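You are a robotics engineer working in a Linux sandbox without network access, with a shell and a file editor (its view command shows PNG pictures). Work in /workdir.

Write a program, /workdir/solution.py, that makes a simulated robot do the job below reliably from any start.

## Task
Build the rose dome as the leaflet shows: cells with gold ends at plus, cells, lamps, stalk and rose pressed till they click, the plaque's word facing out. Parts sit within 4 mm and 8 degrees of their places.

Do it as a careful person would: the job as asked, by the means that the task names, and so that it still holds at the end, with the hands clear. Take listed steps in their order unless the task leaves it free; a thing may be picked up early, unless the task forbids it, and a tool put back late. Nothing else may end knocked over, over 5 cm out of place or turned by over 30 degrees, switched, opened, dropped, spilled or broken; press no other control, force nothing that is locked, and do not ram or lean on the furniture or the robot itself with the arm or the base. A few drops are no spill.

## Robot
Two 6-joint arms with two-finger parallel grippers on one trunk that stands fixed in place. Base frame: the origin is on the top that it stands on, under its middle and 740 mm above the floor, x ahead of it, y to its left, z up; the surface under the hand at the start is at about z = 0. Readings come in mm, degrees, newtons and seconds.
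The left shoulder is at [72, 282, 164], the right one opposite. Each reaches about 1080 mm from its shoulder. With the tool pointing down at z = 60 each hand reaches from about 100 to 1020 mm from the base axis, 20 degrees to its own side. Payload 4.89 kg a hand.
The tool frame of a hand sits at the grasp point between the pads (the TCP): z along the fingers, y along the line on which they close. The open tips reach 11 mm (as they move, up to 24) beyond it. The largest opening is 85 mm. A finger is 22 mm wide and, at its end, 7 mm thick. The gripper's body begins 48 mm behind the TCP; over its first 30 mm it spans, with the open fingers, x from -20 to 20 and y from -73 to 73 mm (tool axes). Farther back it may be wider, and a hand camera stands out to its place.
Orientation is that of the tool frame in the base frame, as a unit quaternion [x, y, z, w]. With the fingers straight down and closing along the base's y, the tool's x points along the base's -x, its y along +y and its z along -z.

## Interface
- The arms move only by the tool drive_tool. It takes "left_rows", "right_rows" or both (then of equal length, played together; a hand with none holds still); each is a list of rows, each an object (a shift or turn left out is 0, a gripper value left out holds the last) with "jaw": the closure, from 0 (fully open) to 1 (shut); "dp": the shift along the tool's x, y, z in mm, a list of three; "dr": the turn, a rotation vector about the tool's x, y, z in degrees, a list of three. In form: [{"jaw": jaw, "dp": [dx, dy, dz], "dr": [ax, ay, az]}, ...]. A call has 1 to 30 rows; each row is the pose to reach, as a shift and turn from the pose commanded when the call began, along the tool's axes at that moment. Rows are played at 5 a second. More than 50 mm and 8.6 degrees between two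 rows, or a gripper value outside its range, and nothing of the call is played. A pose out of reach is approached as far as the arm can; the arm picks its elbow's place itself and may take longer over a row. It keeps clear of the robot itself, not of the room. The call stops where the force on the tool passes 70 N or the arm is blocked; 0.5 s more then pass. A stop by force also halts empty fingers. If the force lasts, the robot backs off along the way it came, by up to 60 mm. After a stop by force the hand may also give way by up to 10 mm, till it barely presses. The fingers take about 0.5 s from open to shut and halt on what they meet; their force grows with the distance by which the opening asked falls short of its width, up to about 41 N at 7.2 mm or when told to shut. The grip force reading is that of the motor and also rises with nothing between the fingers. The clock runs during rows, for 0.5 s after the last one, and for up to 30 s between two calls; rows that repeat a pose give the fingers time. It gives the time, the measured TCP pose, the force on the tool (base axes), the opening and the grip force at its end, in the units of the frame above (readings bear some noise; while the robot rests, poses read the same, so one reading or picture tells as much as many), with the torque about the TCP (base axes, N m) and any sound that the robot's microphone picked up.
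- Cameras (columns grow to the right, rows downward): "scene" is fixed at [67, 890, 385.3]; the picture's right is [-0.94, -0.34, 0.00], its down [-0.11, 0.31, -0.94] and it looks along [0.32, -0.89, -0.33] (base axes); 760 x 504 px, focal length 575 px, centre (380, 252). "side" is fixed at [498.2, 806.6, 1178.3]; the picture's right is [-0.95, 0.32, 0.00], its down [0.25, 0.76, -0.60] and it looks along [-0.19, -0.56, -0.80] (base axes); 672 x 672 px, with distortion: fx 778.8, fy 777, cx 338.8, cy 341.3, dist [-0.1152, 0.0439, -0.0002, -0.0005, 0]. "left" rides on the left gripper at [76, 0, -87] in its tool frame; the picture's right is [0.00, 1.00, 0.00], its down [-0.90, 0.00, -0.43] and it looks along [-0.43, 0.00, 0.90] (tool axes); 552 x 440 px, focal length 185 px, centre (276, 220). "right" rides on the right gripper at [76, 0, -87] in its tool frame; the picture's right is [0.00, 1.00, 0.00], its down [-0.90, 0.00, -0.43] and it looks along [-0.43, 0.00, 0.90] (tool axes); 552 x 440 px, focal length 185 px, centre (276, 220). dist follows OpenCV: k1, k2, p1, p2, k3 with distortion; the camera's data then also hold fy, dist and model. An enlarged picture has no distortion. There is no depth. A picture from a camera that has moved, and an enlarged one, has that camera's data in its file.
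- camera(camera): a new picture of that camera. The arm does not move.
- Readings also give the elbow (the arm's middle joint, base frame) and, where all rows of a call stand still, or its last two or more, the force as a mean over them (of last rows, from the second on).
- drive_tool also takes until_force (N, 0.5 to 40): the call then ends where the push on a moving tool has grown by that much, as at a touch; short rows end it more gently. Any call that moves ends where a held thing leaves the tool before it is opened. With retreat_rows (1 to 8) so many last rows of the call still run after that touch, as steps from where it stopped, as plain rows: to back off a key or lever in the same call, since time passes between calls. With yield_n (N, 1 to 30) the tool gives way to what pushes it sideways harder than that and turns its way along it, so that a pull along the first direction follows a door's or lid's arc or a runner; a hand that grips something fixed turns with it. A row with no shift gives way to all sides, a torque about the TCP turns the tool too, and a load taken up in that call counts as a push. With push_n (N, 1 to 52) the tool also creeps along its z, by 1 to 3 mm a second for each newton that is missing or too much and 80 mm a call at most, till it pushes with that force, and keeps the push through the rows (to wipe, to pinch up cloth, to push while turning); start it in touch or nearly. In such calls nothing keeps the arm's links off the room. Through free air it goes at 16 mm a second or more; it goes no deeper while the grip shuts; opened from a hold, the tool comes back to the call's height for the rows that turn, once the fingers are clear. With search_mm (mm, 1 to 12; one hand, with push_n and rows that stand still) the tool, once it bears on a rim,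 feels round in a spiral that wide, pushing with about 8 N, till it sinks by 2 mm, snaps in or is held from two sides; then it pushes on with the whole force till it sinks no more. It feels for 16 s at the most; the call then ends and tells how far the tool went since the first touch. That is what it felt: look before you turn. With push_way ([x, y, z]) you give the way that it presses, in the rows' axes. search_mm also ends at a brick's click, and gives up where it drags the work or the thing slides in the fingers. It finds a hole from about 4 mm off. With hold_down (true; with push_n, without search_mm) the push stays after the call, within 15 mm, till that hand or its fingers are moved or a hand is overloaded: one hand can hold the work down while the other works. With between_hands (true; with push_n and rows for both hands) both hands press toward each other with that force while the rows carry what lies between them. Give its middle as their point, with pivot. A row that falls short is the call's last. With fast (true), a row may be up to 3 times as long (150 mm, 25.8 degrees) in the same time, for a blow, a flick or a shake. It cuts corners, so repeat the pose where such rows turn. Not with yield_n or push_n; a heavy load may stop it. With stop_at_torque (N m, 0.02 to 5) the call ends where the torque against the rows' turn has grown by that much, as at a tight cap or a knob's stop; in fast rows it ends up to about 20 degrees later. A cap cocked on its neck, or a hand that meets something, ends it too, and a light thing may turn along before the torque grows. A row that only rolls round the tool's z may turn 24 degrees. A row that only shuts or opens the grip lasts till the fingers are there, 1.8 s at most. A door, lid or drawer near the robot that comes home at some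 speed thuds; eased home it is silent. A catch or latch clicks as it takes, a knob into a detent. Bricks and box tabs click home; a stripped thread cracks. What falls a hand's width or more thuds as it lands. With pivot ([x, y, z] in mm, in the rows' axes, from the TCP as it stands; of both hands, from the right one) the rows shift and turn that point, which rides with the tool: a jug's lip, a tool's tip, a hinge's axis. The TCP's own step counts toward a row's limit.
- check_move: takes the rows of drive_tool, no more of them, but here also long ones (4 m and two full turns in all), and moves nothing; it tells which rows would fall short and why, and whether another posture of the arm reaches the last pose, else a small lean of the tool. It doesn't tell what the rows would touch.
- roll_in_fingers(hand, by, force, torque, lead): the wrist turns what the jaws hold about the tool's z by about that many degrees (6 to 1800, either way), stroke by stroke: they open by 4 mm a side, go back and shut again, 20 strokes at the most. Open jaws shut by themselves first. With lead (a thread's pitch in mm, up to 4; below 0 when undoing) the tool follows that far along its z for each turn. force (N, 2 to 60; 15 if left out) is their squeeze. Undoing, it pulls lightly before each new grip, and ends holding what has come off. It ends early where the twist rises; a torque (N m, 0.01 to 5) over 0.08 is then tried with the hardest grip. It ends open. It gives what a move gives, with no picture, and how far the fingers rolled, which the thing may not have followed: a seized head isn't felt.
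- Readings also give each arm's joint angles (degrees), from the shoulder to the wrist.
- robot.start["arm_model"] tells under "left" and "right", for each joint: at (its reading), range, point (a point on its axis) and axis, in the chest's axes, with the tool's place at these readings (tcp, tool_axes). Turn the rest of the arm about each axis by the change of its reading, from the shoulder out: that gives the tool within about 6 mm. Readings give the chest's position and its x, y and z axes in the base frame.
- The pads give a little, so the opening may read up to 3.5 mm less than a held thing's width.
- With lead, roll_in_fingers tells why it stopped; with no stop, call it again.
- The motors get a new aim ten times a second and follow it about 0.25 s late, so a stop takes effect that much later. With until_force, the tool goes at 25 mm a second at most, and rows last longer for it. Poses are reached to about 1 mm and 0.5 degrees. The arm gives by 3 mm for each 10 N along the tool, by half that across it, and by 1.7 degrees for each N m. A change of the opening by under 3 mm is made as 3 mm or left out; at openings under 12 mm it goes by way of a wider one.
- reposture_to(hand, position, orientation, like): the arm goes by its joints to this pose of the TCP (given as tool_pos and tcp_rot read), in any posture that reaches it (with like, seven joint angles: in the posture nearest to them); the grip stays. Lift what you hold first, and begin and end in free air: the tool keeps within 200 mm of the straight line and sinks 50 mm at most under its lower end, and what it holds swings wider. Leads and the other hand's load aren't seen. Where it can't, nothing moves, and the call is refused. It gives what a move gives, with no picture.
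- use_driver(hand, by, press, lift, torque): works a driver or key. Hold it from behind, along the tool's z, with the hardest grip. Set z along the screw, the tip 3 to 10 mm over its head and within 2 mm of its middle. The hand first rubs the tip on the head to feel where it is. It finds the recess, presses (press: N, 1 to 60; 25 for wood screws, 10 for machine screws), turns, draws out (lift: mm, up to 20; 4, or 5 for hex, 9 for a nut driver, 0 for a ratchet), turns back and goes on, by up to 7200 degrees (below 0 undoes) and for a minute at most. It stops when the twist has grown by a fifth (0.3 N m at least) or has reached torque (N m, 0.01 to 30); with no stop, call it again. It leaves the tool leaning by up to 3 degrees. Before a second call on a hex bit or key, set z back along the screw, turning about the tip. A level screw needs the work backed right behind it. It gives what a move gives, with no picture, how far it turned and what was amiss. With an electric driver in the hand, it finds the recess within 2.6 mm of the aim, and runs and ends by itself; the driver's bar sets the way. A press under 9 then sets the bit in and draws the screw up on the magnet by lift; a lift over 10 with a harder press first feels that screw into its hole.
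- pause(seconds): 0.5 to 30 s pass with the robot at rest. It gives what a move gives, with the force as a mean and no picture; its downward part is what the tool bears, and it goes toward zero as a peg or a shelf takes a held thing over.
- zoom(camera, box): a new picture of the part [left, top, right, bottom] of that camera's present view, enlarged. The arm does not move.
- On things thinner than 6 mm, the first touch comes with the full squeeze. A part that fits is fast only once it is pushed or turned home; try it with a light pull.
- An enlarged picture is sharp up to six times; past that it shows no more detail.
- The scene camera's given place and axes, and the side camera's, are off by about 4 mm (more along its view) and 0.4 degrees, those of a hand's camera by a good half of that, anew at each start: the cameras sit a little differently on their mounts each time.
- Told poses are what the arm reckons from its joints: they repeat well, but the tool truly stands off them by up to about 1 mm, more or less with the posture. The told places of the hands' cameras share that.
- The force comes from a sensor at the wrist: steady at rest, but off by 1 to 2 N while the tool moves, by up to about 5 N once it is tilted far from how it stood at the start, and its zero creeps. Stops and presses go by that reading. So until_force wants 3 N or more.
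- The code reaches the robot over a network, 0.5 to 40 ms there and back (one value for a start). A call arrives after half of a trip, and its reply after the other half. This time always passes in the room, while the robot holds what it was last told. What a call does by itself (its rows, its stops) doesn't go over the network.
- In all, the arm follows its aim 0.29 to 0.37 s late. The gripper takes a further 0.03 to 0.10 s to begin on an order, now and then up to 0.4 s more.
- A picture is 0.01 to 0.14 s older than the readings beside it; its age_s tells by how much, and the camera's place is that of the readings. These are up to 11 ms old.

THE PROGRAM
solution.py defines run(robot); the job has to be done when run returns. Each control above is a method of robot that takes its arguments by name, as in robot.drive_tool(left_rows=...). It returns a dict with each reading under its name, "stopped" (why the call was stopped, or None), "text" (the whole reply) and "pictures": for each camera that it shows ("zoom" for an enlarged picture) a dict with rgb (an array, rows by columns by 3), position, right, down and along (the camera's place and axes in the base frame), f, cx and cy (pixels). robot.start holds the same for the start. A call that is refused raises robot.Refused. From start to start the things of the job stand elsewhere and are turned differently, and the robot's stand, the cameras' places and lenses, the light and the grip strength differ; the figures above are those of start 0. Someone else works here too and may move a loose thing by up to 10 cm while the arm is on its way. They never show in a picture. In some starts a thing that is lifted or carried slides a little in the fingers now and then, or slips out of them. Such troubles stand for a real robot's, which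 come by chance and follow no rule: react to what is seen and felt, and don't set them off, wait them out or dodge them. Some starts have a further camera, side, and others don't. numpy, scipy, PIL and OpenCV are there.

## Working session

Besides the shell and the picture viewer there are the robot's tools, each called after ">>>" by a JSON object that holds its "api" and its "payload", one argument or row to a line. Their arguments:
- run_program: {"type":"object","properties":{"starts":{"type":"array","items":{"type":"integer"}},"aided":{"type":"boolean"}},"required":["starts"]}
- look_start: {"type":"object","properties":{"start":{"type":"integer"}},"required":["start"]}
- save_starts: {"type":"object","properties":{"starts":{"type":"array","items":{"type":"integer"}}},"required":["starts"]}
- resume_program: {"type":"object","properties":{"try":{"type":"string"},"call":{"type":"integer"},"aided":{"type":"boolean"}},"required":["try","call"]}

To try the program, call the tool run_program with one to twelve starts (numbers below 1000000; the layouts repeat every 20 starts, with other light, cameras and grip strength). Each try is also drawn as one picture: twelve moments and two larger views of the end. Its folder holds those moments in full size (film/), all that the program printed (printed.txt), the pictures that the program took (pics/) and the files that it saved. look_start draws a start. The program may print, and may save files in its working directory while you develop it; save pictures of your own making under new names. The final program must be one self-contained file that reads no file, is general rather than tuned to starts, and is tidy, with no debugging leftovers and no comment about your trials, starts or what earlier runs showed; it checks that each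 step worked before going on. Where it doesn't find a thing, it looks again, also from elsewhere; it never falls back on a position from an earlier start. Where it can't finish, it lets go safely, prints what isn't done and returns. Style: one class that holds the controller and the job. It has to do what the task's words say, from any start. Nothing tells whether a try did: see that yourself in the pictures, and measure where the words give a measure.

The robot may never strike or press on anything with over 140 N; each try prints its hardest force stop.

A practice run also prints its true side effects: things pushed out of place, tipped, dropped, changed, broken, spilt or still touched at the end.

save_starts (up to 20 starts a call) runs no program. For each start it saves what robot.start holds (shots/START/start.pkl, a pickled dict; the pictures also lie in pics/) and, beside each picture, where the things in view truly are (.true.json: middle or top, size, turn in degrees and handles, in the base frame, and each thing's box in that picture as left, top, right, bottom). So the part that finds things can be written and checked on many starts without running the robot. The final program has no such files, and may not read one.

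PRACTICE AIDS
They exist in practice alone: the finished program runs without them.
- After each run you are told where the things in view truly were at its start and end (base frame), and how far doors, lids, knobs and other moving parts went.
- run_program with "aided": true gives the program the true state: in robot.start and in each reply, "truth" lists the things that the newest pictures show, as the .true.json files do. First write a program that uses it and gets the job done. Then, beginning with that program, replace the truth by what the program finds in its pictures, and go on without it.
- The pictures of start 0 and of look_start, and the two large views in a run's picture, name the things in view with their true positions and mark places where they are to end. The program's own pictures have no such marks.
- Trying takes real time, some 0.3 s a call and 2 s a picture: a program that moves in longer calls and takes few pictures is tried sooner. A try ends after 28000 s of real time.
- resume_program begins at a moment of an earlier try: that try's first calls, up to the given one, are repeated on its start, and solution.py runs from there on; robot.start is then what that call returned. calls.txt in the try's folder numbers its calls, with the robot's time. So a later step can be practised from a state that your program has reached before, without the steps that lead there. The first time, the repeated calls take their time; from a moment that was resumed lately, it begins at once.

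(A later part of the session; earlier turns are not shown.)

```bash
cd /workdir; for s in 205 212 209; do echo "=== $s"; grep -v -E "^    (#|check)|^  -> [a-z]+\[|update_things" runs/055_start$s/log.txt | grep -E "@@|PRINT|set_down|drag|pick plaque|-> price|force" | cut -c1-220 | tail -60; done
```

```text
=== 205
  -> price 3.6 open 26 tilt 0 az 88
  @@ ok cell
  -> price 3.8 open 26 tilt 1 az 88
  @@ ok cell
  -> price 0.2 open 42 tilt 0 az -5
  @@ ok deck
  -> price 2.8 open 26 tilt 61 az -138
  @@ ok lamp
  -> price 2.3 open 26 tilt 60 az -25
  @@ ok lamp
  -> price 0.0 open 17 tilt 0 az 15
  @@ ok stalk
  -> price 3.1 open 25 tilt 20 az -0
  @@ ok collar
  -> price 1.4 open 62 tilt 15 az 75
  @@ ok rose
  -> price 5.1 open 14 tilt 36 az 90
  #551 pick plaque sup 0.9 moved [-0.2  0.1  0. ] [ 0.  -0.   0.2] [ 204.8 -369.9   22.2] err [-0.2  0.1  0.2] tilt 0.0/0 dyaw -0.0
  PRINT Trying again: the right hand was stopped: stopped in row 5 (right hand): the held thing left the tool; the commanded pose is
  -> price 5.1 open 14 tilt 36 az 90
  #592 pick plaque sup 0.94 moved [ 0.1 -0.1  0. ] [ 0. -0. -0.] [ 204.8 -370.    22.3] err [-0.2 -0.   0.3] tilt 0.0/0 dyaw -0.2
  @@ DROP carry plaque ['[-138.    30.     6.9] r141 tilt 109']
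  PRINT Trying again: let fall on purpose: plaque
  -> price 23.8 tilt 27
  #662 pick plaque sup 0.98 moved [0.3 0.1 0.3] [ 0.1 -0.1  0. ] [ 338.2 -204.     6.9] err [-0.8 -0.  -0.1] tilt 108.7/109 dyaw -0.2
  !! pick the right hand was stopped: stopped in row 1 (right hand): the force on the tool passed its limit at 70 N (the readings are from after the stop); the commanded pose is now the measured one
  !! fetch the right hand was stopped: stopped in row 1 (right hand): the force on the tool passed its limit at 70 N (the readings are from after the stop); the commanded pose is now the measured one
  PRINT Trying again: the right hand was stopped: stopped in row 1 (right hand): the force on the tool passed its limit at 70 N (the
#685 t886 r852 drag right plaque
  -> price 18.3 tilt 54
  #714 pick plaque sup 0.94 moved [-0.8  0.4  0.8] [0.1 0.4 0. ] [ 398.6 -174.2    1.2] err [ 0.6 -0.2  0.2] tilt 88.8/90 dyaw 0.1
#718 t944 r898 set_down right 
  -> price 3.0 open 14 tilt 25 az 55
  !! set_down the right hand was stopped: stopped in row 10 (right hand): the held thing left the tool; the commanded pose is now the measured one
  PRINT Trying again: the right hand was stopped: stopped in row 10 (right hand): the held thing left the tool; the commanded pose i
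  -> price 17.2 tilt 51
  #760 pick plaque sup 0.91 moved [-0.3  0.8 -0. ] [0.1 0.8 0.1] [ 402.2 -195.2    7. ] err [-0.8 -0.2  1. ] tilt 85.9/96 dyaw -179.5
#764 t1009 r954 set_down left 
  -> price 3.3 open 14 tilt 25 az -5
  -> price 6.3 open 62 tilt 46 az 90
  #798 pick plaque sup 0.95 moved [0.1 0.5 0.4] [ 0.   0.4 -0.1] [379.8 270.4   9.1] err [-0.2  0.4  0.1] tilt 91.3/90 dyaw -0.2
  @@ ok plaque
  @@ END [ -0.9 -84.7  19.8] tilt 5 dyaw 0.18
  -> price 0.0 open 33.5 tilt 0 az -15
  @@ ok dome
  PRINT The rose dome is built.
=== 212
  @@ ok cell
  -> price 0.7 open 42 tilt 0 az 80
  PRINT Trying again: the deck is no longer where it was
  -> price 0.7 open 42 tilt 0 az 79
  @@ ok deck
  -> price 2.8 tilt 2
#271 t363 r313 set_down left 
  -> price 3.7 open 26 tilt 44 az -0
  -> price 2.6 open 26 tilt 59 az -54
  @@ ok lamp
  -> price 3.9 open 26 tilt 45 az 0
  @@ ok lamp
  -> price 0.0 open 17 tilt 0 az 15
  @@ ok stalk
  -> price 0.6 open 25 tilt 0 az 56
  @@ ok collar
  -> price 0.1 open 62 tilt 0 az 30
  @@ ok rose
  -> price 3.5 open 14 tilt 20 az -80
  #547 pick plaque sup 0.92 moved [-0.   0.2  0.1] [-0.1 -0.  -0. ] [ 252.1 -331.7   21.5] err [ 0.1  0.3 -0.5] tilt 0.1/0 dyaw -0.0
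  @@ DROP carry plaque ['[-150.9 -132.7    8.8] r201 tilt 90']
  PRINT Trying again: let fall on purpose: plaque
  -> price 11.2 tilt 36
  #618 pick plaque sup 0.93 moved [-0.3 -0.3 -0.4] [-0.3 -0.1 -0. ] [ 368.8 -172.8    8.8] err [-0.2  0.2 -0.2] tilt 89.5/90 dyaw 0.1
#622 t793 r737 set_down right 
  -> price 10.3 tilt 36
  #657 pick plaque sup 0.94 moved [-0.1 -0.7  0. ] [ 0. -0. -0.] [ 380.5 -343.3   10. ] err [ 0.5 -0.3  1. ] tilt 89.3/90 dyaw 0.2
  !! pick the right hand was stopped: stopped in row 1 (right hand): the force on the tool passed its limit at 103 N (the readings are from after the stop); the commanded pose is now the measured one
  !! fetch the right hand was stopped: stopped in row 1 (right hand): the force on the tool passed its limit at 103 N (the readings are from after the stop); the commanded pose is now the measured one
  PRINT Trying again: the right hand was stopped: stopped in row 1 (right hand): the force on the tool passed its limit at 103 N (th
  -> price 11.0 tilt 36
  #684 pick plaque sup 0.95 moved [ 0.1 -1.  -0. ] [0.  0.1 0. ] [ 397.2 -332.7    9.9] err [0.2 0.3 0.9] tilt 89.1/90 dyaw 0.2
#688 t902 r856 set_down right 
  -> price 11.1 tilt 35
  #721 pick plaque sup 0.59 moved [ 0.1  0.  -0.1] [-0.   0.1  0. ] [ 380.  -345.5    8.9] err [-0.  -0.5 -0.1] tilt 90.1/90 dyaw 0.1
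#725 t973 r948 set_down right 
  -> price 11.4 tilt 36
  #758 pick plaque sup 0.56 moved [-0.2 -0.   0.1] [-0.1  0.2  0. ] [ 380.2 -344.9    9. ] err [0.2 0.1 0. ] tilt 89.2/90 dyaw -0.2
#762 t1043 r1039 set_down right 
  -> price 11.4 tilt 36
  #796 pick plaque sup 0.56 moved [-0.2 -0.1 -0. ] [-0.   0.1 -0. ] [ 380.2 -344.4    8.9] err [ 0.2 -0.4 -0.1] tilt 89.1/90 dyaw -0.3
#800 t1112 r1119 set_down right 
  -> price 11.2 tilt 36
  #834 pick plaque sup 0.57 moved [-0.1 -0.1  0.1] [-0.1  0.  -0. ] [ 380.3 -343.9    9. ] err [0.3 0.1 0. ] tilt 89.3/90 dyaw -0.3
#838 t1182 r1200 set_down right 
  -> price 11.1 tilt 36
  #871 pick plaque sup 0.54 moved [-0.  0. -0.] [-0.  0. -0.] [ 380.6 -345.2    9. ] err [ 0.6 -0.2 -0. ] tilt 89.3/90 dyaw 0.5
#875 t1251 r1278 set_down right 
  -> price 10.8 tilt 36
  #909 pick plaque sup 0.56 moved [-0.2  0.  -0.1] [-0.  0. -0.] [ 380.3 -343.5    9.1] err [ 0.3 -0.5  0.1] tilt 89.3/90 dyaw 0.1
#913 t1322 r1358 set_down right 
  -> price 11.4 tilt 36
  #947 pick plaque sup 0.57 moved [-0.2 -0.1  0.1] [-0.1  0.2  0. ] [ 380.3 -344.7    9. ] err [ 0.3  0.3 -0. ] tilt 89.3/90 dyaw -0.3
#951 t1392 r1441 set_down right 
  @@ FAILED the plaque could not be fitted
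  @@ left plaque ['[-310.4 -195.1    8.8] r367 tilt 90']
  @@ END [-310.4 -195.1    8.8] tilt 90 dyaw -73.29
  -> price 0.1 open 33.5 tilt 0 az 15
  @@ ok dome
  PRINT Not fitted: plaque
=== 209
  -> price 2.4 open 26 tilt 1 az 99
  @@ ok cell
  -> price 2.4 open 26 tilt 1 az 99
  @@ ok cell
  -> price 0.2 open 42 tilt 0 az 7
  @@ ok deck
  -> price 2.5 open 26 tilt 63 az -16
  @@ ok lamp
  -> price 2.7 open 26 tilt 61 az 127
  @@ ok lamp
  -> price 0.0 open 17 tilt 0 az 30
  @@ ok stalk
  -> price 0.5 open 25 tilt 0 az -17
  @@ ok collar
  -> price 0.0 open 62 tilt 0 az 60
  @@ ok rose
  -> price 2.9 open 14 tilt 20 az 90
  #488 pick plaque sup 0.84 moved [0.3 0.2 0.1] [-0.   0.  -0.2] [ 258.6 -220.1   22. ] err [-0.4 -0.1  0. ] tilt 0.0/0 dyaw 0.1
  @@ DROP carry plaque ['[  7.7 134.3   6.7] r134 tilt 99']
  PRINT Trying again: let fall on purpose: plaque
  -> price 26.7 tilt 28
  #560 pick plaque sup 0.84 moved [-0.5  0.6 -0.1] [-0.  -0.1  0. ] [306.9 -52.6   8. ] err [-0.1  0.4  1. ] tilt 98.6/99 dyaw 0.4
#564 t737 r696 set_down right 
  -> price 28.1 tilt 34
  #595 pick plaque sup 0.85 moved [-0.4  1.1 -0.1] [-0.  -0.3  0. ] [ 380.1 -374.4    2.1] err [-0.9  0.6  1.1] tilt 91.1/90 dyaw -0.2
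#599 t822 r817 set_down right 
  -> price 28.5 tilt 35
  #629 pick plaque sup 0.95 moved [0.7 0.8 0.1] [ 0.  -0.2  0. ] [ 380.9 -377.5    1.7] err [-0.1  0.5  0.7] tilt 90.2/90 dyaw 0.6
#633 t902 r929 set_down right 
  -> price 27.5 tilt 34
  #663 pick plaque sup 0.87 moved [-0.1  0.9 -0.1] [-0.  0. -0.] [ 379.5 -375.     2.2] err [-0.5 -0.   1.2] tilt 91.0/90 dyaw 0.5
#667 t982 r1049 set_down right 
  -> price 28.5 tilt 34
  #697 pick plaque sup 0.9 moved [-0.1  1.3 -0.1] [-0.  -0.1  0. ] [ 379.9 -375.8    2.2] err [-0.1  0.2  1.2] tilt 90.7/90 dyaw -0.1
#701 t1061 r1152 set_down right 
  -> price 28.2 tilt 34
  #731 pick plaque sup 0.86 moved [-0.3  1.1 -0.1] [-0.  -0.2 -0. ] [ 380.2 -375.8    2.1] err [-0.8  0.2  1.1] tilt 90.8/90 dyaw -0.0
#735 t1141 r1255 set_down right 
  -> price 28.5 tilt 33
  #765 pick plaque sup 0.95 moved [0.6 0.9 0.1] [0. 0. 0.] [ 379.2 -375.5    1.5] err [-0.8  0.5  0.5] tilt 88.3/90 dyaw -179.4
#769 t1220 r1357 set_down right 
  -> price 28.2 tilt 34
  #800 pick plaque sup 0.87 moved [-0.4  1.1 -0.1] [-0.  -0.1 -0. ] [ 379.2 -373.7    2.1] err [-0.8  0.3  1.1] tilt 90.7/90 dyaw -179.6
#804 t1306 r1471 set_down right 
  -> price 26.9 tilt 33
  #839 pick plaque sup 0.94 moved [ 1.2  0.1 -0.9] [-0.8 -0.2  0. ] [ 381.6 -374.6    1.6] err [0.6 1.4 0.6] tilt 91.2/90 dyaw -179.8
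#843 t1395 r1577 set_down left 
  -> price 17.7 tilt 54
  #874 pick plaque sup 0.98 moved [-0.1  0.1  0.3] [ 0.  -0.1 -0. ] [420.2 222.9   1.4] err [ 0.2 -0.1  0.4] tilt 89.4/90 dyaw -179.5
#878 t1480 r1691 set_down left 
  -> price 2.7 open 14 tilt 25 az 5
  !! set_down the left hand was stopped: stopped in row 13 (left hand): the held thing left the tool; the commanded pose is now the measured one
  PRINT Trying again: the left hand was stopped: stopped in row 13 (left hand): the held thing left the tool; the commanded pose is 
  @@ FAILED the plaque could not be fitted
  @@ left plaque ['[-180.1 -121.8    0.7] r217 tilt 90']
  @@ END [-180.1 -121.8    0.7] tilt 90 dyaw -166.9
  -> price 0.0 open 33.5 tilt 0 az 15
  @@ ok dome
  PRINT Not fitted: plaque
```

```bash
cd /workdir; cat src/e_job.py
```

```text
    # ------------------------------------------------------------ planning

    def in_reach(self, hand, options):
        """The options, the cheapest first, whose poses the arm can go through."""
        refused = []
        for option in sorted(options, key=lambda option: option.price):
            wrist = place(drawn_back(option.tool, 200))
            if sum(length(wrist - other) < 20 for other in refused) < 2 and len(refused) < 16:
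                self.park(OTHER[hand])
                if self.route(hand, option.poses[0], option.opening, [drawn_back(option.tool, -5), *option.poses[1:]]):
                    yield option
                else:
                    refused.append(wrist)

    def effort(self, hand, tool):
        cramp = max(0, CRAMPED - 20 - length(self.outreach(hand, tool)))
        return angle_between(tool[:3, 2], -Z) / 40 + abs(self.roll_of(hand, tool)) / 200 + cramp / 40

    def grasps(self, hand, thing):
        """The ways to take the thing where it lies."""
        kind, options = thing.kind, []
        for (style, (price, grip, width)), spin in itertools.product(enumerate(kind.grips), kind.spins):
            tool = thing.pose @ turn(Z, spin) @ grip
            poses = [drawn_back(tool, APPROACH), tool, *lifting(kind, thing.pose, tool)]
            if tool[2, 2] > -0.35 or not all(self.arm_clear(hand, pose, width + 12, ignore=thing) for pose in poses):
                continue
            price += self.effort(hand, tool) + 3 * sum(apart(tool, other) < 12 for other in self.failed_grasps)
            for play, narrow in ((12, 0), (7, 0.5), (4, 1.5)):
                swept = [moved_spheres(drawn_back(tool, back), finger_spheres(width + play)) for back in (0, 5, 10, 19, 30)]
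                gap = self.clearance(np.vstack(swept), ignore=thing)
                if gap > -2.5:
                    options.append(SimpleNamespace(price=price + narrow + 2 * max(0, 0.5 - gap), tool=tool, poses=poses,
                                                   opening=width + play, style=style, kind=kind, width=width,
                                                   grip=inverse(turn(Z, spin) @ grip)))
                if gap > 0.5:
                    break
        return options

    def placings(self, hand, hold, pose, ignore=None, leeway=0):
        """The ways to bring a part that is held like this to the pose. leeway allows for a grip that is a little off its plan."""
        kind, opening, options = hold.kind, hold.width + hold.kind.release, []
        for spin in kind.spins:
            tool = pose @ turn(Z, spin) @ inverse(hold.grip)
            poses = [raised(tool, kind.hover), tool, drawn_back(tool, APPROACH)]
            if tool[2, 2] < -0.35 and all(self.arm_clear(hand, step, opening, 1 - leeway, ignore) for step in poses):
                gap = self.clearance(moved_spheres(raised(tool, kind.early), finger_spheres(opening - 3)), ignore)
                if gap > -2.5 - leeway:
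                    options.append(SimpleNamespace(price=self.effort(hand, tool) + max(0, 0.5 - gap), tool=tool, poses=poses,
                                                   opening=opening, spin=spin))
        return options

    def placing(self, hand, hold, pose, ignore=None, leeway=0):
        return next(self.in_reach(hand, self.placings(hand, hold, pose, ignore, leeway)), None)

    def direct_grasp(self, hand, thing, seat, dearest=np.inf):
        """A grasp with which the part can be taken straight to its seat, or None."""
        goal, prices, options = self.base.pose @ seat, {}, []
        for grasp in self.grasps(hand, thing):
            if grasp.style not in prices:
                prices[grasp.style] = min((way.price for way in self.placings(hand, grasp, goal, thing)), default=np.inf)
            if grasp.price < dearest and prices[grasp.style] < np.inf:
                grasp.price += prices[grasp.style]
                options.append(grasp)
        return next((grasp for grasp in self.in_reach(hand, options) if self.placing(hand, grasp, goal, thing)), None)

    def laying_grasp(self, hand, thing, dearest):
        """A grasp with which the part can be laid down again, best in its handiest attitude, or None."""
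        kind, prices, options = thing.kind, {}, self.grasps(hand, thing)
        rests = [(rank, pose) for rank, attitude in enumerate(kind.laid) for pose in self.resting_poses(hand, kind, attitude)]
        for grasp in options:
            if grasp.style not in prices:
                choices = ((rank, self.placings(hand, grasp, pose, thing)) for rank, pose in rests)
                prices[grasp.style] = next((6 * rank + min(angle_between(way.tool[:3, 2], -Z) / 55 for way in ways) ** 4
                                            for rank, ways in choices if ways), 30)
            grasp.price += prices[grasp.style]
        return next(self.in_reach(hand, [grasp for grasp in options if grasp.price < dearest]), None)

    def free_spots(self, hand, radius):
        """Level places with that much room on the hand's side, the handiest first."""
        disc = cuboid(np.arange(-radius, radius, 4), np.arange(-radius, radius, 4), (2,))
        disc = disc[length(disc) < radius]
        grid = cuboid(range(220, 500, 40), SIDE[hand] * np.arange(60, 500, 40), (0, BOARD))
        for spot in sorted(grid, key=lambda spot: length(spot - (380, 250 * SIDE[hand], 0))):
            if np.all(abs(self.gaps(spot + disc) - 2) < 0.5):
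                yield spot

    def resting_poses(self, hand, kind, attitude):
        """Where a part can be left in this attitude. The plaque stands only in its rack, and only with its word known to be upright."""
        if kind is PLAQUE and attitude is UPRIGHT:
            return [self.rack @ turn(Z, face) for face in EITHER_WAY if self.word_known]
        poses = [turn(Z, yaw) @ attitude for yaw in range(0, 360, 30)]
        return [shift(spot - (*place(pose, kind.spot)[:2], place(pose, kind.skin)[:, 2].min())) @ pose
                for spot in itertools.islice(self.free_spots(hand, kind.size / 2 + 22), 0, 16, 4) for pose in poses]

    def resting(self, hand, seat):
        """A way to lay the held part down, best so that it can next be taken to its seat or else to its handiest attitude."""
        held, kind = self.held[hand], self.held[hand].kind
        wishes = (lambda thing: self.direct_grasp(hand, thing, seat, 2.6), lambda thing: self.laying_grasp(hand, thing, 9), bool)
        for attitude, wish in itertools.product(kind.laid, wishes):
            for pose in self.resting_poses(hand, kind, attitude):
                if self.placings(hand, held, pose) and wish(SimpleNamespace(kind=kind, pose=pose)):
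                    way = self.placing(hand, held, pose)
                    if way:
                        return way
        return None

    def drags(self, hand, thing):
        """The ways to draw the thing by a finger tip toward the most room."""
        skin, spot = place(thing.pose, thing.kind.skin) + 3 * Z, spot_of(thing)
        plumb = spot + cuboid((0,), (0,), np.arange(0, 60, 0.5))
        top = plumb[distance_to(thing, plumb) < 0.1][-1]

        def room(way):
            pinched = min(self.gaps(skin + share * way, thing).min() for share in (0.2, 0.5, 1))
            return 10 * min(pinched, 0) + self.gaps((spot + way + 50 * Z)[None], thing)[0] + 100 * self.on_table(spot + way)

        way = max((DRAG * heading(bearing(thing.pose[:3, 1]) + yaw) for yaw in range(0, 360, 15)), key=room)
        for yaw, lean in itertools.product(range(0, 360, 30), (0, 15, -15, 30, -30, 45, -45)):
            tool = shift(top) @ turn(Z, yaw) @ pinch(0, lean, 9 * np.sign(lean))
            poses = [raised(tool, 25), tool, shift(way) @ tool]
            if all(self.arm_clear(hand, pose, 0, ignore=thing) and self.clearance(moved_spheres(pose, finger_spheres(0)), thing) > 0
                   for pose in poses):
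                yield SimpleNamespace(price=self.effort(hand, tool), tool=tool, poses=poses, opening=0, way=way)

    # ------------------------------------------------------------ handling a part

    def drag(self, hand, thing):
        """Draws a thing that lies too awkwardly to be taken a little way off; tells whether the hand got at it."""
        drag = next(self.in_reach(hand, self.drags(hand, thing)), None)
        if drag is None or not self.travel(hand, drag.poses[0], drag.opening):
            return False
        self.move(hand, raised(drag.tool, -4), step=1.5, until_force=4)
        self.move(hand, raised(self.aim[hand], -4 / STIFFNESS))
        self.move(hand, shift(drag.way) @ self.aim[hand], step=3, until_force=12)
        self.move(hand, raised(self.aim[hand], LIFT), step=8)
        return True

    def pick(self, hand, thing, grasp):
        """Takes the thing and lifts it, checking that it is still there and then that it is held."""
        kind = thing.kind
        if not self.travel(hand, grasp.poses[0], grasp.opening):
            raise RuntimeError("there is no way to the " + kind.name)
        view = self.look(hand, spot_of(thing), 1.3 * kind.size + 25)
        pose, support, _ = fit(kind, thing.pose, [view], (1.2, 1.2, 0.9, 0.5, 0.5, 2), (4, 2, 1.2))
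        if support < 0.22 or length(place(pose, kind.spot) - spot_of(thing)) > 3.5:
            raise RuntimeError("the %s is no longer where it was" % kind.name)
        tool = pose @ inverse(grasp.grip)
        self.failed_grasps.append(grasp.tool)
        if not self.move(hand, drawn_back(tool, 18), step=5, until_force=5):
            self.anchor(hand)
            self.move(hand, tool, step=2, until_force=4)
        short = length(place(tool) - place(self.aim[hand]))
        if short > 2.5:
            raise RuntimeError("the fingers met something on their way to the " + kind.name)
        self.set_opening(hand, kind.squeeze)
        grip = inverse(self.measured(hand)) @ pose
        if not max(0.6, grasp.width - 3.5) < self.width(hand) < grasp.width + 4:
            raise RuntimeError("the fingers did not close on the " + kind.name)
        self.failed_grasps.pop()
        self.loose = [other for other in self.loose if other is not thing]
        self.held[hand] = SimpleNamespace(kind=kind, grip=centred(grip, grasp.grip), width=grasp.width)
        for goal in lifting(kind, pose, self.aim[hand]):
            self.move(hand, goal, step=6)

    def holding(self, hand):
        held = self.held[hand]
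        return held is not None and self.width(hand) > max(held.kind.squeeze + 0.6, held.width - 7)

    def check_grip(self, hand):
        """Measures how the part sits in the fingers."""
        held = self.held[hand]
        if not self.holding(hand):
            raise RuntimeError("the %s slipped out of the fingers" % held.kind.name)
        view = self.look(hand, place(self.measured(hand) @ held.grip, held.kind.skin.mean(0)), 1.3 * held.kind.size + 25)
        view.camera = self.mount[hand]
        held.grip = fit(held.kind, held.grip, [view], (*IN_FINGERS, held.kind.swivel), (6, 4, 2, 1.2))[0]

    def refit_base(self, hand):
        """Measures the base from where the hand stands; tells whether it is still in its place."""
        view = self.look(hand, place(self.base.pose, BASE.spot), 190, self.assembly(hand))
        pose, support, _ = fit(BASE, raised(self.base.pose, -self.base.pose[2, 3]), [view], (3, 3, 0.7, 0.01, 0.01, 2))
        if support > SURE:
            self.base.pose = pose
        return support > SURE

    def hover(self, hand, seat):
        """Brings the held part over the seat, following the base if that has been moved; returns the way in."""
        held = self.held[hand]
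        for spot in SURVEY_SPOTS:
            way = self.placing(hand, held, self.base.pose @ seat, leeway=2)
            if way is None:
                raise RuntimeError("the %s can't be brought to its place as it is held" % held.kind.name)
            if not self.travel(hand, raised(way.poses[0], OVERHEAD)) or self.refit_base(hand):
                if self.travel(hand, way.poses[0]) and self.refit_base(hand):
                    return way
            self.survey(hand, spot)
        raise RuntimeError("the base is not to be seen")

    def insert(self, hand, seat):
        """Brings the held part to the seat and feels it in."""
        held, way = self.held[hand], self.hover(hand, seat)
        kind, self.clicked = held.kind, False
        odds = TAP_ODDS.copy()
        for _ in range(3):
            self.check_grip(hand)
            goal = self.base.pose @ seat @ turn(Z, way.spin) @ inverse(held.grip)
            self.move(hand, raised(goal, max(kind.entry + 9, self.aim[hand][2, 3] - goal[2, 3])), step=5)
            blocked = self.move(hand, raised(goal, kind.entry + 6), step=5, until_force=4)
            if not blocked and self.tap_in(hand, goal, odds) and self.press_in(hand, seat):
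                return
            self.move(hand, raised(self.aim[hand], 15 + self.push(hand) / STIFFNESS), step=3)
            if not self.refit_base(hand):
                way = self.hover(hand, seat)
        raise RuntimeError("the %s does not go into its place" % kind.name)

    def tap_in(self, hand, goal, odds):
        """Taps the held part down round the goal, where the odds are best; tells whether it got past the rim."""
        kind = self.held[hand].kind
        hits = lambda spot: 0.9 * np.exp(-(length((TAP_SPOTS - spot)[:, :2]) / kind.play) ** 4)
        for _ in range(TAPS):
            target = shift(max(TAP_SPOTS, key=lambda spot: hits(spot) @ odds)) @ goal
            self.anchor(hand)
            clear = raised(self.aim[hand], max(0, goal[2, 3] + kind.entry + 5 - self.aim[hand][2, 3]))
            self.drive(hand, between(self.aim[hand], clear, 5) + [raised(target, kind.entry + 5), raised(target, kind.entry + 3)])
            touched = self.move(hand, raised(target, -4), step=1.2, until_force=4)
            offset = place(self.measured(hand)) - place(goal)
            if self.clicked or offset[2] < kind.inside:
                return touched or self.clicked
            odds *= 1 - hits(offset)
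        return False

    def press_in(self, hand, seat):
        """Presses the held part as hard as the grip allows; tells whether it has clicked or still sits in its place."""
        held = self.held[hand]
        if held.kind.press:
            self.press(hand, held.kind.press, (self.measured(hand) @ held.grip)[2, 3] - seat[2, 3] + 3)
            if not self.clicked:
                self.check_grip(hand)
        pose, goal = self.measured(hand) @ held.grip, self.base.pose @ seat
        return self.clicked or (-3 < pose[2, 3] - goal[2, 3] < held.kind.inside and angle_between(pose[:3, 2], goal[:3, 2]) < 12)

    def press(self, hand, force, depth, circle=0):
        """Presses down step by step till a click comes, up to that force and depth; circling frees a part that jams."""
        floor = self.measured(hand)[2, 3] - depth
        while not self.clicked and self.push(hand) < force and self.measured(hand)[2, 3] > floor:
            goal = raised(self.aim[hand], -2)
            ways = range(0, 360, 45) if circle and self.push(hand) > JAMMED else ()
            self.drive(hand, [raised(goal, 1), *[shift(circle * heading(way)) @ goal for way in ways], goal, goal])

    def press_from_above(self, hand, step):
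        """Presses a part that lies in its place home with the finger tips; tells whether it went home."""
        kind, (height, opening) = step.kind, step.kind.button
        top = place(self.base.pose @ step.seat) + (height + TIP) * Z
        usual = bearing(-self.aim[hand][:3, 0])
        tools = (tool_down(top, usual + yaw) for yaw in sorted(range(-150, 181, 30), key=abs))
        tool = next((tool for tool in tools if self.travel(hand, raised(tool, kind.entry + 12))), None)
        if tool is None:
            raise RuntimeError("there is no way to press on the " + kind.name)
        self.set_opening(hand, opening)
        self.move(hand, raised(tool, -3), step=1.5, until_force=4)
        self.press(hand, HARDEST_PRESS, self.measured(hand)[2, 3] - top[2] + 3, circle=2)
        proud = self.measured(hand)[2, 3] - top[2]
        self.let_go(hand, opening)
        return self.clicked or abs(proud) < 1

    def leave(self, hand):
        """Lets go of the part in its place. The plaque is first leant on the back of its slot, or it may topple."""
        kind, width = self.held[hand].kind, self.held[hand].width
        if kind is PLAQUE:
            self.move(hand, shift(1.4 * self.base.pose[:3, 1]) @ self.aim[hand], step=0.7)
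        if kind.early and not self.clicked:
            self.move(hand, raised(self.aim[hand], kind.early / 2), step=3)
        self.let_go(hand, width + kind.release)

    def let_go(self, hand, opening):
        """Eases off, opens the fingers and takes them away; they open wider if they drag something along."""
        self.move(hand, raised(self.aim[hand], max(0, self.push(hand) - 2) / STIFFNESS), step=3)
        self.held[hand], start = None, self.aim[hand]
        for wider in (0, 6, 12):
            self.set_opening(hand, opening + wider)
            if not self.withdraw(hand):
                return
            self.move(hand, start, step=3)
        raise RuntimeError("the %s hand does not come free" % hand)

    def withdraw(self, hand):
        """Draws the fingers back or, where the arm can't, lifts them; tells whether they caught on something."""
        try:
            return self.move(hand, drawn_back(self.aim[hand], APPROACH), step=5, until_force=4)
        except RuntimeError:
            return self.move(hand, raised(self.aim[hand], LIFT), step=5, until_force=4)

    def set_down(self, hand, seat):
        """Lays the held part on a free place."""
        held, way = self.held[hand], self.resting(hand, seat)
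        self.clicked = False
        if way and self.travel(hand, way.poses[0]):
            rest = way.tool @ held.grip
            if held.kind is PLAQUE and rest[2, 2] > 0.99:
                self.check_grip(hand)
                self.tap_in(hand, rest @ inverse(held.grip), TAP_ODDS.copy())
                self.move(hand, raised(self.aim[hand], 2))
            else:
                self.move(hand, raised(way.tool, 8), step=5, until_force=4)
        self.move(hand, raised(self.aim[hand], -self.aim[hand][2, 3]), step=2, until_force=3)
        self.loose.append(SimpleNamespace(kind=held.kind, pose=self.measured(hand) @ held.grip, score=1.0))
        self.let_go(hand, self.width(hand) + 10)

    def in_place(self, step):
        """Looks, if need be also from elsewhere, whether the part is where it was put."""
        kind, hand = step.kind, step.hand
        proud = 4 if kind.button and not self.clicked else 0
        size = 1.3 * kind.size + 25
        for spot in (None, *SURVEY_SPOTS[:2]):
            if spot:
                self.survey(hand, spot)
                self.look_around(hand, place(self.base.pose @ step.seat, kind.spot), size, (60,))
            self.refit_base(hand)
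            goal = raised(self.base.pose @ step.seat, proud)
            view = self.look(hand, place(goal, kind.skin.mean(0)), size)
            pose, support, _ = fit(kind, goal, [view], (2, 2, 0.5 + proud / 4, 4, 4, kind.swivel), (5, 3, 2, 1.2))
            least, slant = (SHOWN, 18) if kind.button else (SURE, kind.slant)
            if support > least and askew(kind, pose, goal) < slant and length(place(pose, kind.spot) - place(goal, kind.spot)) < 4:
                return True
        return False

    # ------------------------------------------------------------ the job

    def find(self, step):
        """Looks for a loose part for this step, also from elsewhere, and picks the handiest."""
        kind = self.sought = step.kind
        tried = lambda thing: sum(length(spot_of(thing) - point) < 20 for point in self.tried)
        known = lambda least: sorted((thing for thing in self.loose if thing.kind is kind and thing.score > least),
                                     key=lambda thing: length(spot_of(thing) - place(self.base.pose)) + 300 * tried(thing))
        for spot in np.roll(SURVEY_SPOTS, -sum(name == kind.name for name, _ in self.mistaken), axis=0):
            hands = hands_for(known(SURE)[0]) if known(SURE) else HANDS
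            self.survey(hands[0], spot)
            if not known(SURE) or hands_for(known(SURE)[0]) != hands:
                self.survey(hands[1], spot)
            if step.begun or not known(SURE):
                self.search_base(step)
            for thing in known(SURE) or known(0):
                self.tried.append(spot_of(thing))
                return thing
        raise RuntimeError("no %s is to be seen" % kind.name)

    def lies_in_seat(self, thing, seat):
        kind, goal = thing.kind, self.base.pose @ seat
        offset = place(thing.pose) - place(goal)
        return length(offset[:2]) < 3 and -3 < offset[2] < kind.inside and askew(kind, thing.pose, goal) < kind.slant

    def fetch(self, step):
        """Puts the step's part in its place or, where no grasp allows that, lays it down more handily."""
        kind, thing = step.kind, self.find(step)
        hands = hands_for(thing)
        if not self.examine(hands[0], thing):
            raise RuntimeError("the %s is not where it seemed to be" % kind.name)
        if step.begun and length((spot_of(thing) - place(self.base.pose))[:2]) > 100:
            step.begun = False
            return self.look_back()
        sure = self.surely_posed(hands[0], thing)
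        if self.lies_in_seat(thing, step.seat):
            self.loose = [other for other in self.loose if other is not thing]
            step.hand, self.clicked = hands[0], False
            return
        if kind is PLAQUE and standing(thing):
            thing.pose = frame(place(thing.pose), Z, thing.pose[:3, 0])  # gripped at a slant, it would jam in its slot
            self.rack = thing.pose if length(place(thing.pose) - place(self.rack)) < 8 else self.rack
        for dearest, hand in itertools.product((3.5, 7), hands):
            grasp = sure and self.direct_grasp(hand, thing, step.seat, dearest)
            if grasp:
                self.pick(hand, thing, grasp)
                step.begun = True
                self.insert(hand, step.seat)
                step.hand = hand
                self.leave(hand)
                return
        for dearest, hand in itertools.product((9, 15, 27, np.inf), hands):
            grasp = self.laying_grasp(hand, thing, dearest)
            if grasp:
                self.pick(hand, thing, grasp)
                self.set_down(hand, step.seat)
                return
        if not any(self.drag(hand, thing) for hand in hands):
            raise RuntimeError("the %s can't be taken as it lies" % kind.name)

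    def look_back(self):
        """After a mishap: makes sure that the part fitted last, unless it has clicked home, has not been knocked askew."""
        for step in [step for step in self.steps if step.done][-1:]:
            if not step.kind.button:
                step.done = False
                self.carry_out(step)

    def secure(self, step):
        """Checks that the part is in its place and clicks it home if it has not clicked yet."""
        if not self.in_place(step):
            step.hand = None
            raise RuntimeError("the %s has not stayed in its place" % step.kind.name)
        if step.kind.button and not self.clicked and not self.press_from_above(step.hand, step):
            step.hand = None
            raise RuntimeError("the %s does not click home" % step.kind.name)
        step.done = True

    def recover(self, step):
        """Empties the hands and lifts them clear."""
        for hand in HANDS:
            with contextlib.suppress(*self.troubles):
                if self.holding(hand) and not step.hand:
                    self.move(hand, raised(self.aim[hand], LIFT), step=8)
                    self.set_down(hand, step.seat)
                self.held[hand] = None
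                if self.aim[hand][2, 3] < 200:
                    self.set_opening(hand, min(WIDEST, self.width(hand) + 8))
                    self.move(hand, raised(self.aim[hand], LIFT), step=8)

    def carry_out(self, step):
        for _ in range(ATTEMPTS):
            try:
                if not step.hand:
                    self.fetch(step)
                if step.hand:
                    return self.secure(step)
            except self.troubles as trouble:
                print("Trying again:", trouble)
                self.recover(step)
        raise RuntimeError("the %s could not be fitted" % step.kind.name)

    def build(self):
        try:
            self.take_stock()
            self.calibrate("right")
            self.read_poles(self.calibrate("left")[0])
            for step in self.steps:
                self.carry_out(step)
        except self.troubles as trouble:
            print("Giving up:", trouble)
        for hand in HANDS:
            with contextlib.suppress(*self.troubles):
                self.park(hand)
        missing = [step.kind.name for step in self.steps if not step.done]
        print("Not fitted: " + ", ".join(missing) if missing else "The rose dome is built.")
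```

```bash
cd /workdir; cat src/c_motion.py
```

```text
class RoseDomeBuilder:
    """The controller of the two arms and the job that they do. A step that fails raises RuntimeError."""

    def __init__(self, robot):
        self.robot = robot
        self.troubles = (RuntimeError, robot.Refused)
        self.reply = robot.start
        self.arm = {hand: self.arm_geometry(hand) for hand in HANDS}
        self.aim = {hand: self.measured(hand) for hand in HANDS}
        self.lens = {hand: robot.start["pictures"][hand] for hand in HANDS}
        self.mount = {hand: inverse(self.aim[hand]) @ camera_pose(self.lens[hand]) for hand in HANDS}
        self.gains = {}
        self.clicked = False
        self.leaflet = None
        self.wall = -np.inf
        self.boards = {}
        self.base = None
        self.rack = None
        self.word_known = False
        self.loose = []
        self.steps = [SimpleNamespace(kind=kind, seat=seat, begun=False, hand=None, done=False) for kind, seat in STEPS]
        self.held = {hand: None for hand in HANDS}
        self.sought = None
        self.mistaken = []
        self.tried = []
        self.failed_grasps = []

    # ------------------------------------------------------------ arms and obstacles

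    def arm_geometry(self, hand):
        model = self.robot.start["arm_model"][hand]
        point, axis = np.array(model["point"]), np.array(model["axis"])
        across = axis[1]
        return SimpleNamespace(
            foot=point[0] + self.robot.start["chest position"],
            offset=(point[5] - point[0]) @ across,
            upper=length(np.cross(point[3] - point[1], across)),
            fore=length(np.cross(point[4] - point[3], across)),
            wrist=abs((point[6] - point[5]) @ axis[5]),
            tool=abs((np.array(model["tcp"]) - point[5]) @ axis[6]),
            roll_limit=model["range"][6][1] - 4)

    def wrist_axes(self, hand, point, along):
        """Wrist centre, the axis that shoulder and elbow turn about, and the axis of the fifth joint."""
        arm = self.arm[hand]
        centre = point - arm.tool * along
        out = (centre - arm.foot)[:2]
        swing = np.degrees(np.arcsin(np.clip(arm.offset / length(out), -1, 1)))
        across = heading(bearing(out) - swing + 90)
        return centre, across, unit(np.cross(along, across))

    def outreach(self, hand, pose):
        """The level way from the arm's foot to its wrist."""
        return (place(drawn_back(pose, self.arm[hand].tool)) - self.arm[hand].foot) * (1, 1, 0)

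    def roll_of(self, hand, pose):
        fifth = self.wrist_axes(hand, pose[:3, 3], pose[:3, 2])[2]
        return np.degrees(np.arctan2(-fifth @ pose[:3, 1], -fifth @ pose[:3, 0]))

    def rolled(self, hand, point, along, roll):
        return frame(point, along, -self.wrist_axes(hand, point, along)[2]) @ turn(Z, -roll)

    def arm_spheres(self, hand, pose, opening):
        """Spheres that cover the arm behind the fingers, or None where the arm can't take the pose."""
        arm = self.arm[hand]
        centre, across, fifth = self.wrist_axes(hand, pose[:3, 3], pose[:3, 2])
        knuckle = centre - arm.wrist * fifth
        wrist = knuckle - arm.offset * across
        span = wrist - arm.foot
        far = length(span)
        if (not 150 < far < arm.upper + arm.fore - 8 or span @ np.cross(across, Z) < 60
                or abs(across @ pose[:3, 2]) > 0.93 or abs(self.roll_of(hand, pose)) > arm.roll_limit):
            return None
        ahead = (arm.upper ** 2 - arm.fore ** 2 + far ** 2) / (2 * far)
        elbow = arm.foot + unit(span) * ahead + unit(np.cross(span, across)) * np.sqrt(arm.upper ** 2 - ahead ** 2)
        links = np.vstack([np.linspace(a, b, n) for a, b, n in (
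            (elbow, wrist, 8), (wrist, knuckle, 3), (knuckle, centre, 3), (centre, place(pose, -150 * Z), 3))])
        return np.vstack([np.column_stack([links, np.full(len(links), 58.0)]), moved_spheres(pose, gripper_spheres(opening))])

    def fitted(self):
        """The parts that a hand has put on the base."""
        return [SimpleNamespace(kind=step.kind, pose=self.base.pose @ step.seat) for step in self.steps if step.hand]

    def things(self):
        """The kind and pose of all that is known to stand on the table."""
        return [*self.boards.values(), *self.loose, *self.fitted()] + ([self.base] if self.base else [])

    def gaps(self, point, ignore=None):
        """How far the points are from the table, the leaflet, the walls and the known things."""
        gap = np.minimum(point[:, 2], point[:, 1] - self.wall)
        if self.leaflet is not None:
            up_slope, along, out = place(inverse(self.leaflet @ LEAFLET.face), point).T
            sheet = np.maximum.reduce([out, abs(along) - LEAFLET.half[1], point[:, 2] - LEAFLET.height])
            gap = np.minimum.reduce([gap, sheet, LEAFLET.depth - place(inverse(self.leaflet), point)[:, 0]])
        for thing in self.things():
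            if thing is not ignore:
                gap = np.minimum(gap, distance_to(thing, point))
        return gap

    def clearance(self, spheres, ignore=None):
        return (self.gaps(spheres[:, :3], ignore) - spheres[:, 3]).min()

    def arm_clear(self, hand, pose, opening, margin=3.0, ignore=None):
        spheres = self.arm_spheres(hand, pose, opening)
        return spheres is not None and self.clearance(spheres, ignore) > margin

    def free(self, hand, pose, opening, margin=10.0):
        """Whether the arm, the fingers and what they hold are all in free air."""
        spheres = finger_spheres(opening)
        if self.held[hand]:
            skin = place(self.held[hand].grip, self.held[hand].kind.skin)
            spheres = np.vstack([spheres, np.column_stack([skin, np.full(len(skin), 2.0)])])
        return self.arm_clear(hand, pose, opening, margin) and self.clearance(moved_spheres(pose, spheres)) > margin

    # ------------------------------------------------------------ motion

    def measured(self, hand):
        pose = shift(self.reply[hand + "_tool_pos"])
        pose[:3, :3] = Rotation.from_quat(self.reply[hand + "_tcp_rot"]).as_matrix()
        return pose

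    def width(self, hand):
        return self.reply[hand + "_width"]

    def push(self, hand):
        return self.reply[hand + "_contact_force"][2]

    def rows(self, hand, poses):
        """The poses as rows whose turns run on smoothly, also past half a turn."""
        rows, last = [], np.zeros(3)
        for pose in poses:
            move, spin = twist(inverse(self.aim[hand]) @ pose)
            last = min((spin, spin - 360 * unit(spin)), key=lambda way: length(way - last))
            rows.append({"dp": move.tolist(), "dr": last.tolist()})
        return rows

    def drive(self, hand, poses, opening=None, until_force=None):
        """Plays the poses; tells whether a touch ended the move."""
        options = {"until_force": until_force} if until_force else {}
        jaw = {} if opening is None else {"jaw": float(np.clip(1 - opening / WIDEST, 0, 1))}
        for first in range(0, len(poses), 25):
            start, chunk = self.aim[hand], poses[first:first + 25]
            self.reply = self.robot.drive_tool(**{hand + "_rows": [{**row, **jaw} for row in self.rows(hand, chunk)]}, **options)
            self.clicked |= "snap" in str(self.reply.get("heard", ""))
            stop = self.reply["stopped"] or ("out of reach" if "out of reach" in self.reply["text"] else None)
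            if stop and "lies on the row" in stop:
                way = unit(place(chunk[-1]) - place(start))
                self.aim[hand] = shift(way * ((place(self.measured(hand)) - place(start)) @ way)) @ start
                return True
            self.aim[hand] = self.measured(hand) if stop else chunk[-1]
            if self.reply["stopped"] or apart(self.aim[hand], chunk[-1]) > 2.5:
                raise RuntimeError("the %s hand was stopped: %s" % (hand, stop))
        return False

    def move(self, hand, goal, step=20.0, **options):
        return self.drive(hand, between(self.aim[hand], goal, step) + [goal], **options)

    def anchor(self, hand):
        """Reckons the next moves from where the tool is measured to be, so that small errors don't add up."""
        self.aim[hand] = shift(place(self.measured(hand)) - place(self.aim[hand])) @ self.aim[hand]

    def set_opening(self, hand, opening):
        self.drive(hand, [self.aim[hand]] * 4, opening=opening)

    def crossing(self, hand, start, goal):
        """Poses that swing round the arm's foot and keep the last joint inside its range."""
        foot = self.arm[hand].foot * (1, 1, 0)
        ends = np.array([[length((place(pose) - foot)[:2]), bearing(place(pose) - foot), pose[2, 3],
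                          self.roll_of(hand, pose), *pose[:3, 2]] for pose in (start, goal)])

        def pose_at(share):
            radius, swing, height, roll, *along = ends[0] + share * (ends[1] - ends[0])
            return self.rolled(hand, foot + radius * heading(swing) + height * Z, unit(along), roll)

        knots = [pose_at(share) for share in np.linspace(0, 1, 9)]
        legs = [twist(inverse(a) @ b) for a, b in zip(knots, knots[1:])]
        count = int(np.ceil(8 * max(max(length(move) / 30, length(spin) / 7) for move, spin in legs) + 1e-6))
        return [pose_at(k / count) for k in range(1, count + 1)]

    def routes(self, hand, start, goal, opening):
        """Ways through free air, the lowest first: up, across and down."""
        lowest = min(start[2, 3], goal[2, 3])
        for height in np.arange(lowest, max(start[2, 3], goal[2, 3], 400) + 30, 30):
            up, over = (raised(end, max(0, height - end[2, 3])) for end in (start, goal))
            across = self.crossing(hand, up, over)
            if all(self.free(hand, pose, opening) for pose in across[:-1]):
                yield (between(start, up, 30) if height > start[2, 3] else []) + across + between(over, goal, 30)

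    def route(self, hand, goal, opening, then=()):
        """A way to the goal from which the further poses are in reach too, or None."""
        start, leads = self.aim[hand], [[]]
        if length(self.outreach(hand, start)) < CRAMPED:
            lead = between(start, shift(60 * unit(self.outreach(hand, start))) @ start, 20)
            leads += [lead] if all(self.free(hand, pose, opening, 4) for pose in lead) else []
        for lead in leads:
            for route in itertools.islice(self.routes(hand, (lead or [start])[-1], goal, opening), 0, 7, 3):
                rows = self.rows(hand, lead[-1:] + thinned(route, 16) + list(then))
                if "every row is in reach" in self.robot.check_move(**{hand + "_rows": rows})["text"]:
                    return lead + route
        return None

    def go(self, hand, goal, opening=None):
        """Goes to the goal through free air; tells whether there was a way."""
        if apart(self.aim[hand], goal) < 1.5 and opening is None:
            return True
        route = self.route(hand, goal, max(self.width(hand), opening or 0))
        if route is not None:
            self.drive(hand, route + [goal] * 2, opening=opening)
            if length(place(self.measured(hand)) - place(goal)) > 4:
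                self.aim[hand] = self.measured(hand)
                self.move(hand, goal)
            self.anchor(hand)
        return route is not None

    def park(self, hand):
        if not self.go(hand, tool_down(np.multiply(PARKING_SPOT, (1, SIDE[hand], 1)))):
            raise RuntimeError("the %s hand finds no way to stand aside" % hand)

    def travel(self, hand, goal, opening=None):
        """Like go, once the other arm is out of the way."""
        self.park(OTHER[hand])
        return self.go(hand, goal, opening)
```

```bash
cd /workdir; cat src/a_head.py; grep -n -B14 -A6 "103 N" runs/055_start212/log.txt | cut -c1-260 | head -50
```

```text
"""Builds the rose dome: cells, moss deck, lamps, stalk, leaf collar, rose, plaque and glass dome.

Lengths are in mm, angles in degrees, forces in N. A pose is a 4x4 matrix in the robot's base frame.
"""
import contextlib
import itertools
from types import SimpleNamespace

import cv2
import numpy as np
from scipy.spatial.transform import Rotation

X, Y, Z = np.eye(3)
HANDS = ("left", "right")
SIDE = {"left": 1, "right": -1}
OTHER = {"left": "right", "right": "left"}


# ---------------------------------------------------------------- geometry

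def unit(v):
    v = np.asarray(v, float)
    return v / np.maximum(np.linalg.norm(v, axis=-1, keepdims=True), 1e-9)


def length(v):
    return np.linalg.norm(v, axis=-1)


def heading(angle):
    return np.array([np.cos(np.radians(angle)), np.sin(np.radians(angle)), 0.0])


def bearing(v):
    return np.degrees(np.arctan2(v[1], v[0]))


def angle_between(a, b):
    return np.degrees(np.arccos(np.clip(unit(a) @ unit(b), -1, 1)))


def wrap(angle, period=360):
    return (angle + period / 2) % period - period / 2


def shift(*v):
    pose = np.eye(4)
    pose[:3, 3] = v if len(v) == 3 else v[0]
    return pose


def turn(axis, angle=1.0):
    """Rotation about the axis by the angle times the axis' length."""
    pose = np.eye(4)
    pose[:3, :3] = cv2.Rodrigues(np.radians(np.asarray(axis, float) * angle))[0]
    return pose


def frame(origin, z, x):
    """Pose at the origin with the given z axis and its x axis as near to x as can be."""
    z = unit(z)
    y = unit(np.cross(z, x))
    pose = shift(origin)
    pose[:3, :3] = np.column_stack([np.cross(y, z), y, z])
    return pose


def inverse(pose):
    back = np.eye(4)
    back[:3, :3] = pose[:3, :3].T
    back[:3, 3] = -pose[:3, :3].T @ pose[:3, 3]
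    return back


def place(pose, points=(0, 0, 0)):
    return np.asarray(points, float) @ pose[:3, :3].T + pose[:3, 3]


def twist(pose):
    """Shift and rotation vector of a pose."""
    return pose[:3, 3].copy(), Rotation.from_matrix(pose[:3, :3]).as_rotvec(degrees=True)


def apart(pose, other):
    """How far two poses are apart, a degree counting as a millimetre."""
    return length(np.concatenate(twist(inverse(pose) @ other)))


def between(start, goal, step=40.0):
    """Poses along the straight line to the goal, the start left out."""
    move, spin = twist(inverse(start) @ goal)
    count = int(max(1, np.ceil(length(move) / step), np.ceil(length(spin) / 7.0)))
    return [start @ shift(move * k / count) @ turn(spin, k / count) for k in range(1, count + 1)]


def thinned(poses, count):
    return [poses[int(round(k))] for k in np.linspace(0, len(poses) - 1, min(count, len(poses)) + 1)[1:]]


def raised(pose, height):
    return shift(0, 0, height) @ pose


def drawn_back(tool, distance):
    return tool @ shift(0, 0, -distance)


def moved_spheres(pose, spheres):
    return np.column_stack([place(pose, spheres[:, :3]), spheres[:, 3]])


def lathe(*profile, at=(0, 0)):
    """Points on circles given as (radius, height)."""
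    around = np.linspace(0, 2 * np.pi, 60, endpoint=False)
    return np.vstack([np.column_stack([at[0] + r * np.cos(around), at[1] + r * np.sin(around), np.full(60, z)])
                      for r, z in profile])


def cuboid(xs, ys, zs):
    return np.array(list(itertools.product(xs, ys, zs)), float)


# ---------------------------------------------------------------- the hand

PAD, TIP, WIDEST = 11.0, 24.0, 85.0


def tool_down(point, yaw=0.0, lean=0.0):
    """Tool pose with the fingers down and the camera behind them as seen along the yaw."""
    return shift(point) @ turn(Z, yaw) @ turn(Y, 180.0 - lean)


def finger_reach(opening):
    """How far the finger tips stand beyond the TCP."""
    return np.interp(opening, [0, 9, 17, 25, 34.4, 51, 68.5, 85], [23.8, 24.2, 24.1, 23.8, 23, 20.7, 16.9, 10.8])


def finger_spheres(opening):
    """Small spheres (x, y, z, radius) that outline the fingers in the tool's frame."""
    section = [(0, 0, 0), (3.2, 0, 0), (6.4, 0, 0), (0, 6, 1), (6.4, 6, 1), (12.8, 6, 1),
               (0, 14, 1.5), (12.8, 14, 1.5), (0, 25, 1.5), (12.8, 25, 1.5), (14, 36, 6)]
    return np.array([(x, side * (opening / 2 + out), finger_reach(opening) - back, radius)
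                     for x in np.linspace(-PAD, PAD, 5) for side in (1, -1) for out, back, radius in section])


def gripper_spheres(opening):
    knuckle = 41 + 11 * opening / WIDEST
    return np.array([(0, y, -63, 22) for y in (-knuckle, -20, 20, knuckle)]
                    + [(0, -46, -86, 20), (0, 46, -86, 20), (0, 0, -105, 44), (45, 0, -100, 22), (80, 0, -98, 26),
                       (-42, -10, -97, 21), (-42, 10, -97, 21), (-42, 0, -118, 24)], float)


def finger_solids(opening):
    """Convex pieces that cover the fingers as their camera sees them."""
    half, tip, across = opening / 2, finger_reach(opening), (-PAD - 0.5, PAD + 0.5)
    pieces = [cuboid(across, (half - 0.3, half + 7), (tip + 0.4, tip - 38)),
              cuboid(across, (half, half + 13.5), (tip - 5, tip - 38)),
              np.vstack([cuboid((-14, 14), (half + 4, half + 26), (tip - 24,)), cuboid((-20, 20), (12, 75), (-55,))])]
    return [piece * (1, side, 1) for piece in pieces for side in (1, -1)]

494-  #653 read_word plaque sup 0.89 moved [-0.1  0.  -0. ] [0.1 0.  0. ] [ 380.6 -343.3    9.2] err [ 0.6 -0.3  0.2] tilt 89.3/90 dyaw 0.2
495-#653 t849 r807 direct_grasp right plaque  
496-#653 t849 r807 direct_grasp left plaque  
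497-#653 t849 r807 direct_grasp right plaque  7
498-#653 t849 r807 direct_grasp left plaque  7
499-#653 t849 r807 laying_grasp right plaque 9
500-#653 t849 r809 laying_grasp left plaque 9
501-#653 t849 r810 laying_grasp right plaque 15
502-  -> price 10.3 tilt 36
503-#654 t849 r813 pick right plaque plaque
504-    #656 r [ 381.6 -382.6   65.2] F [-0.8 -1.1  1.1] w 62.3 0.0  
505-  #657 pick plaque sup 0.94 moved [-0.1 -0.7  0. ] [ 0. -0. -0.] [ 380.5 -343.3   10. ] err [ 0.5 -0.3  1. ] tilt 89.3/90 dyaw 0.2
506-    #658 r [ 381.5 -367.5   44.8] F [-1.2 -1.3  1.2] w 62.3 0.0  
507-    #659 r [ 380.2 -356.6   29.9] F [-0.9 -1.4  0.9] w 62.3 0.1  
508:    #660 r [ 380.6 -359.6   33.8] F [-1.2 -2.3  2.1] w 0.0 33.9  stopped in row 1 (right hand): the force on the tool passed its limit at 103 N (the readings are from after the stop); the commanded pose is now the m
509:  !! pick the right hand was stopped: stopped in row 1 (right hand): the force on the tool passed its limit at 103 N (the readings are from after the stop); the commanded pose is now the measured one
510:  !! fetch the right hand was stopped: stopped in row 1 (right hand): the force on the tool passed its limit at 103 N (the readings are from after the stop); the commanded pose is now the measured one
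511:  PRINT Trying again: the right hand was stopped: stopped in row 1 (right hand): the force on the tool passed its limit at 103 N (th
512-#660 t862 r818 recover plaque
513-#662 t866 r822 fetch plaque
514-#668 t870 r826 update_things right 
515-  -> dome[ 433 -228  160]0.70 plaque[ 397 -327    7]0.89
516-  #677 examine plaque sup 0.83 moved [ 1.3  1.6 -0.2] [-2.1 -0.6  5.9] [ 397.  -332.8    9.1] err [-0.   0.2  0.1] tilt 89.0/90 dyaw -179.4
517-  #677 examine plaque sup 0.83 moved [0. 0. 0.] [ 0.1 -0.   0. ] [ 397.  -332.8    9.1] err [-0.   0.2  0.1] tilt 89.1/90 dyaw -179.4
```

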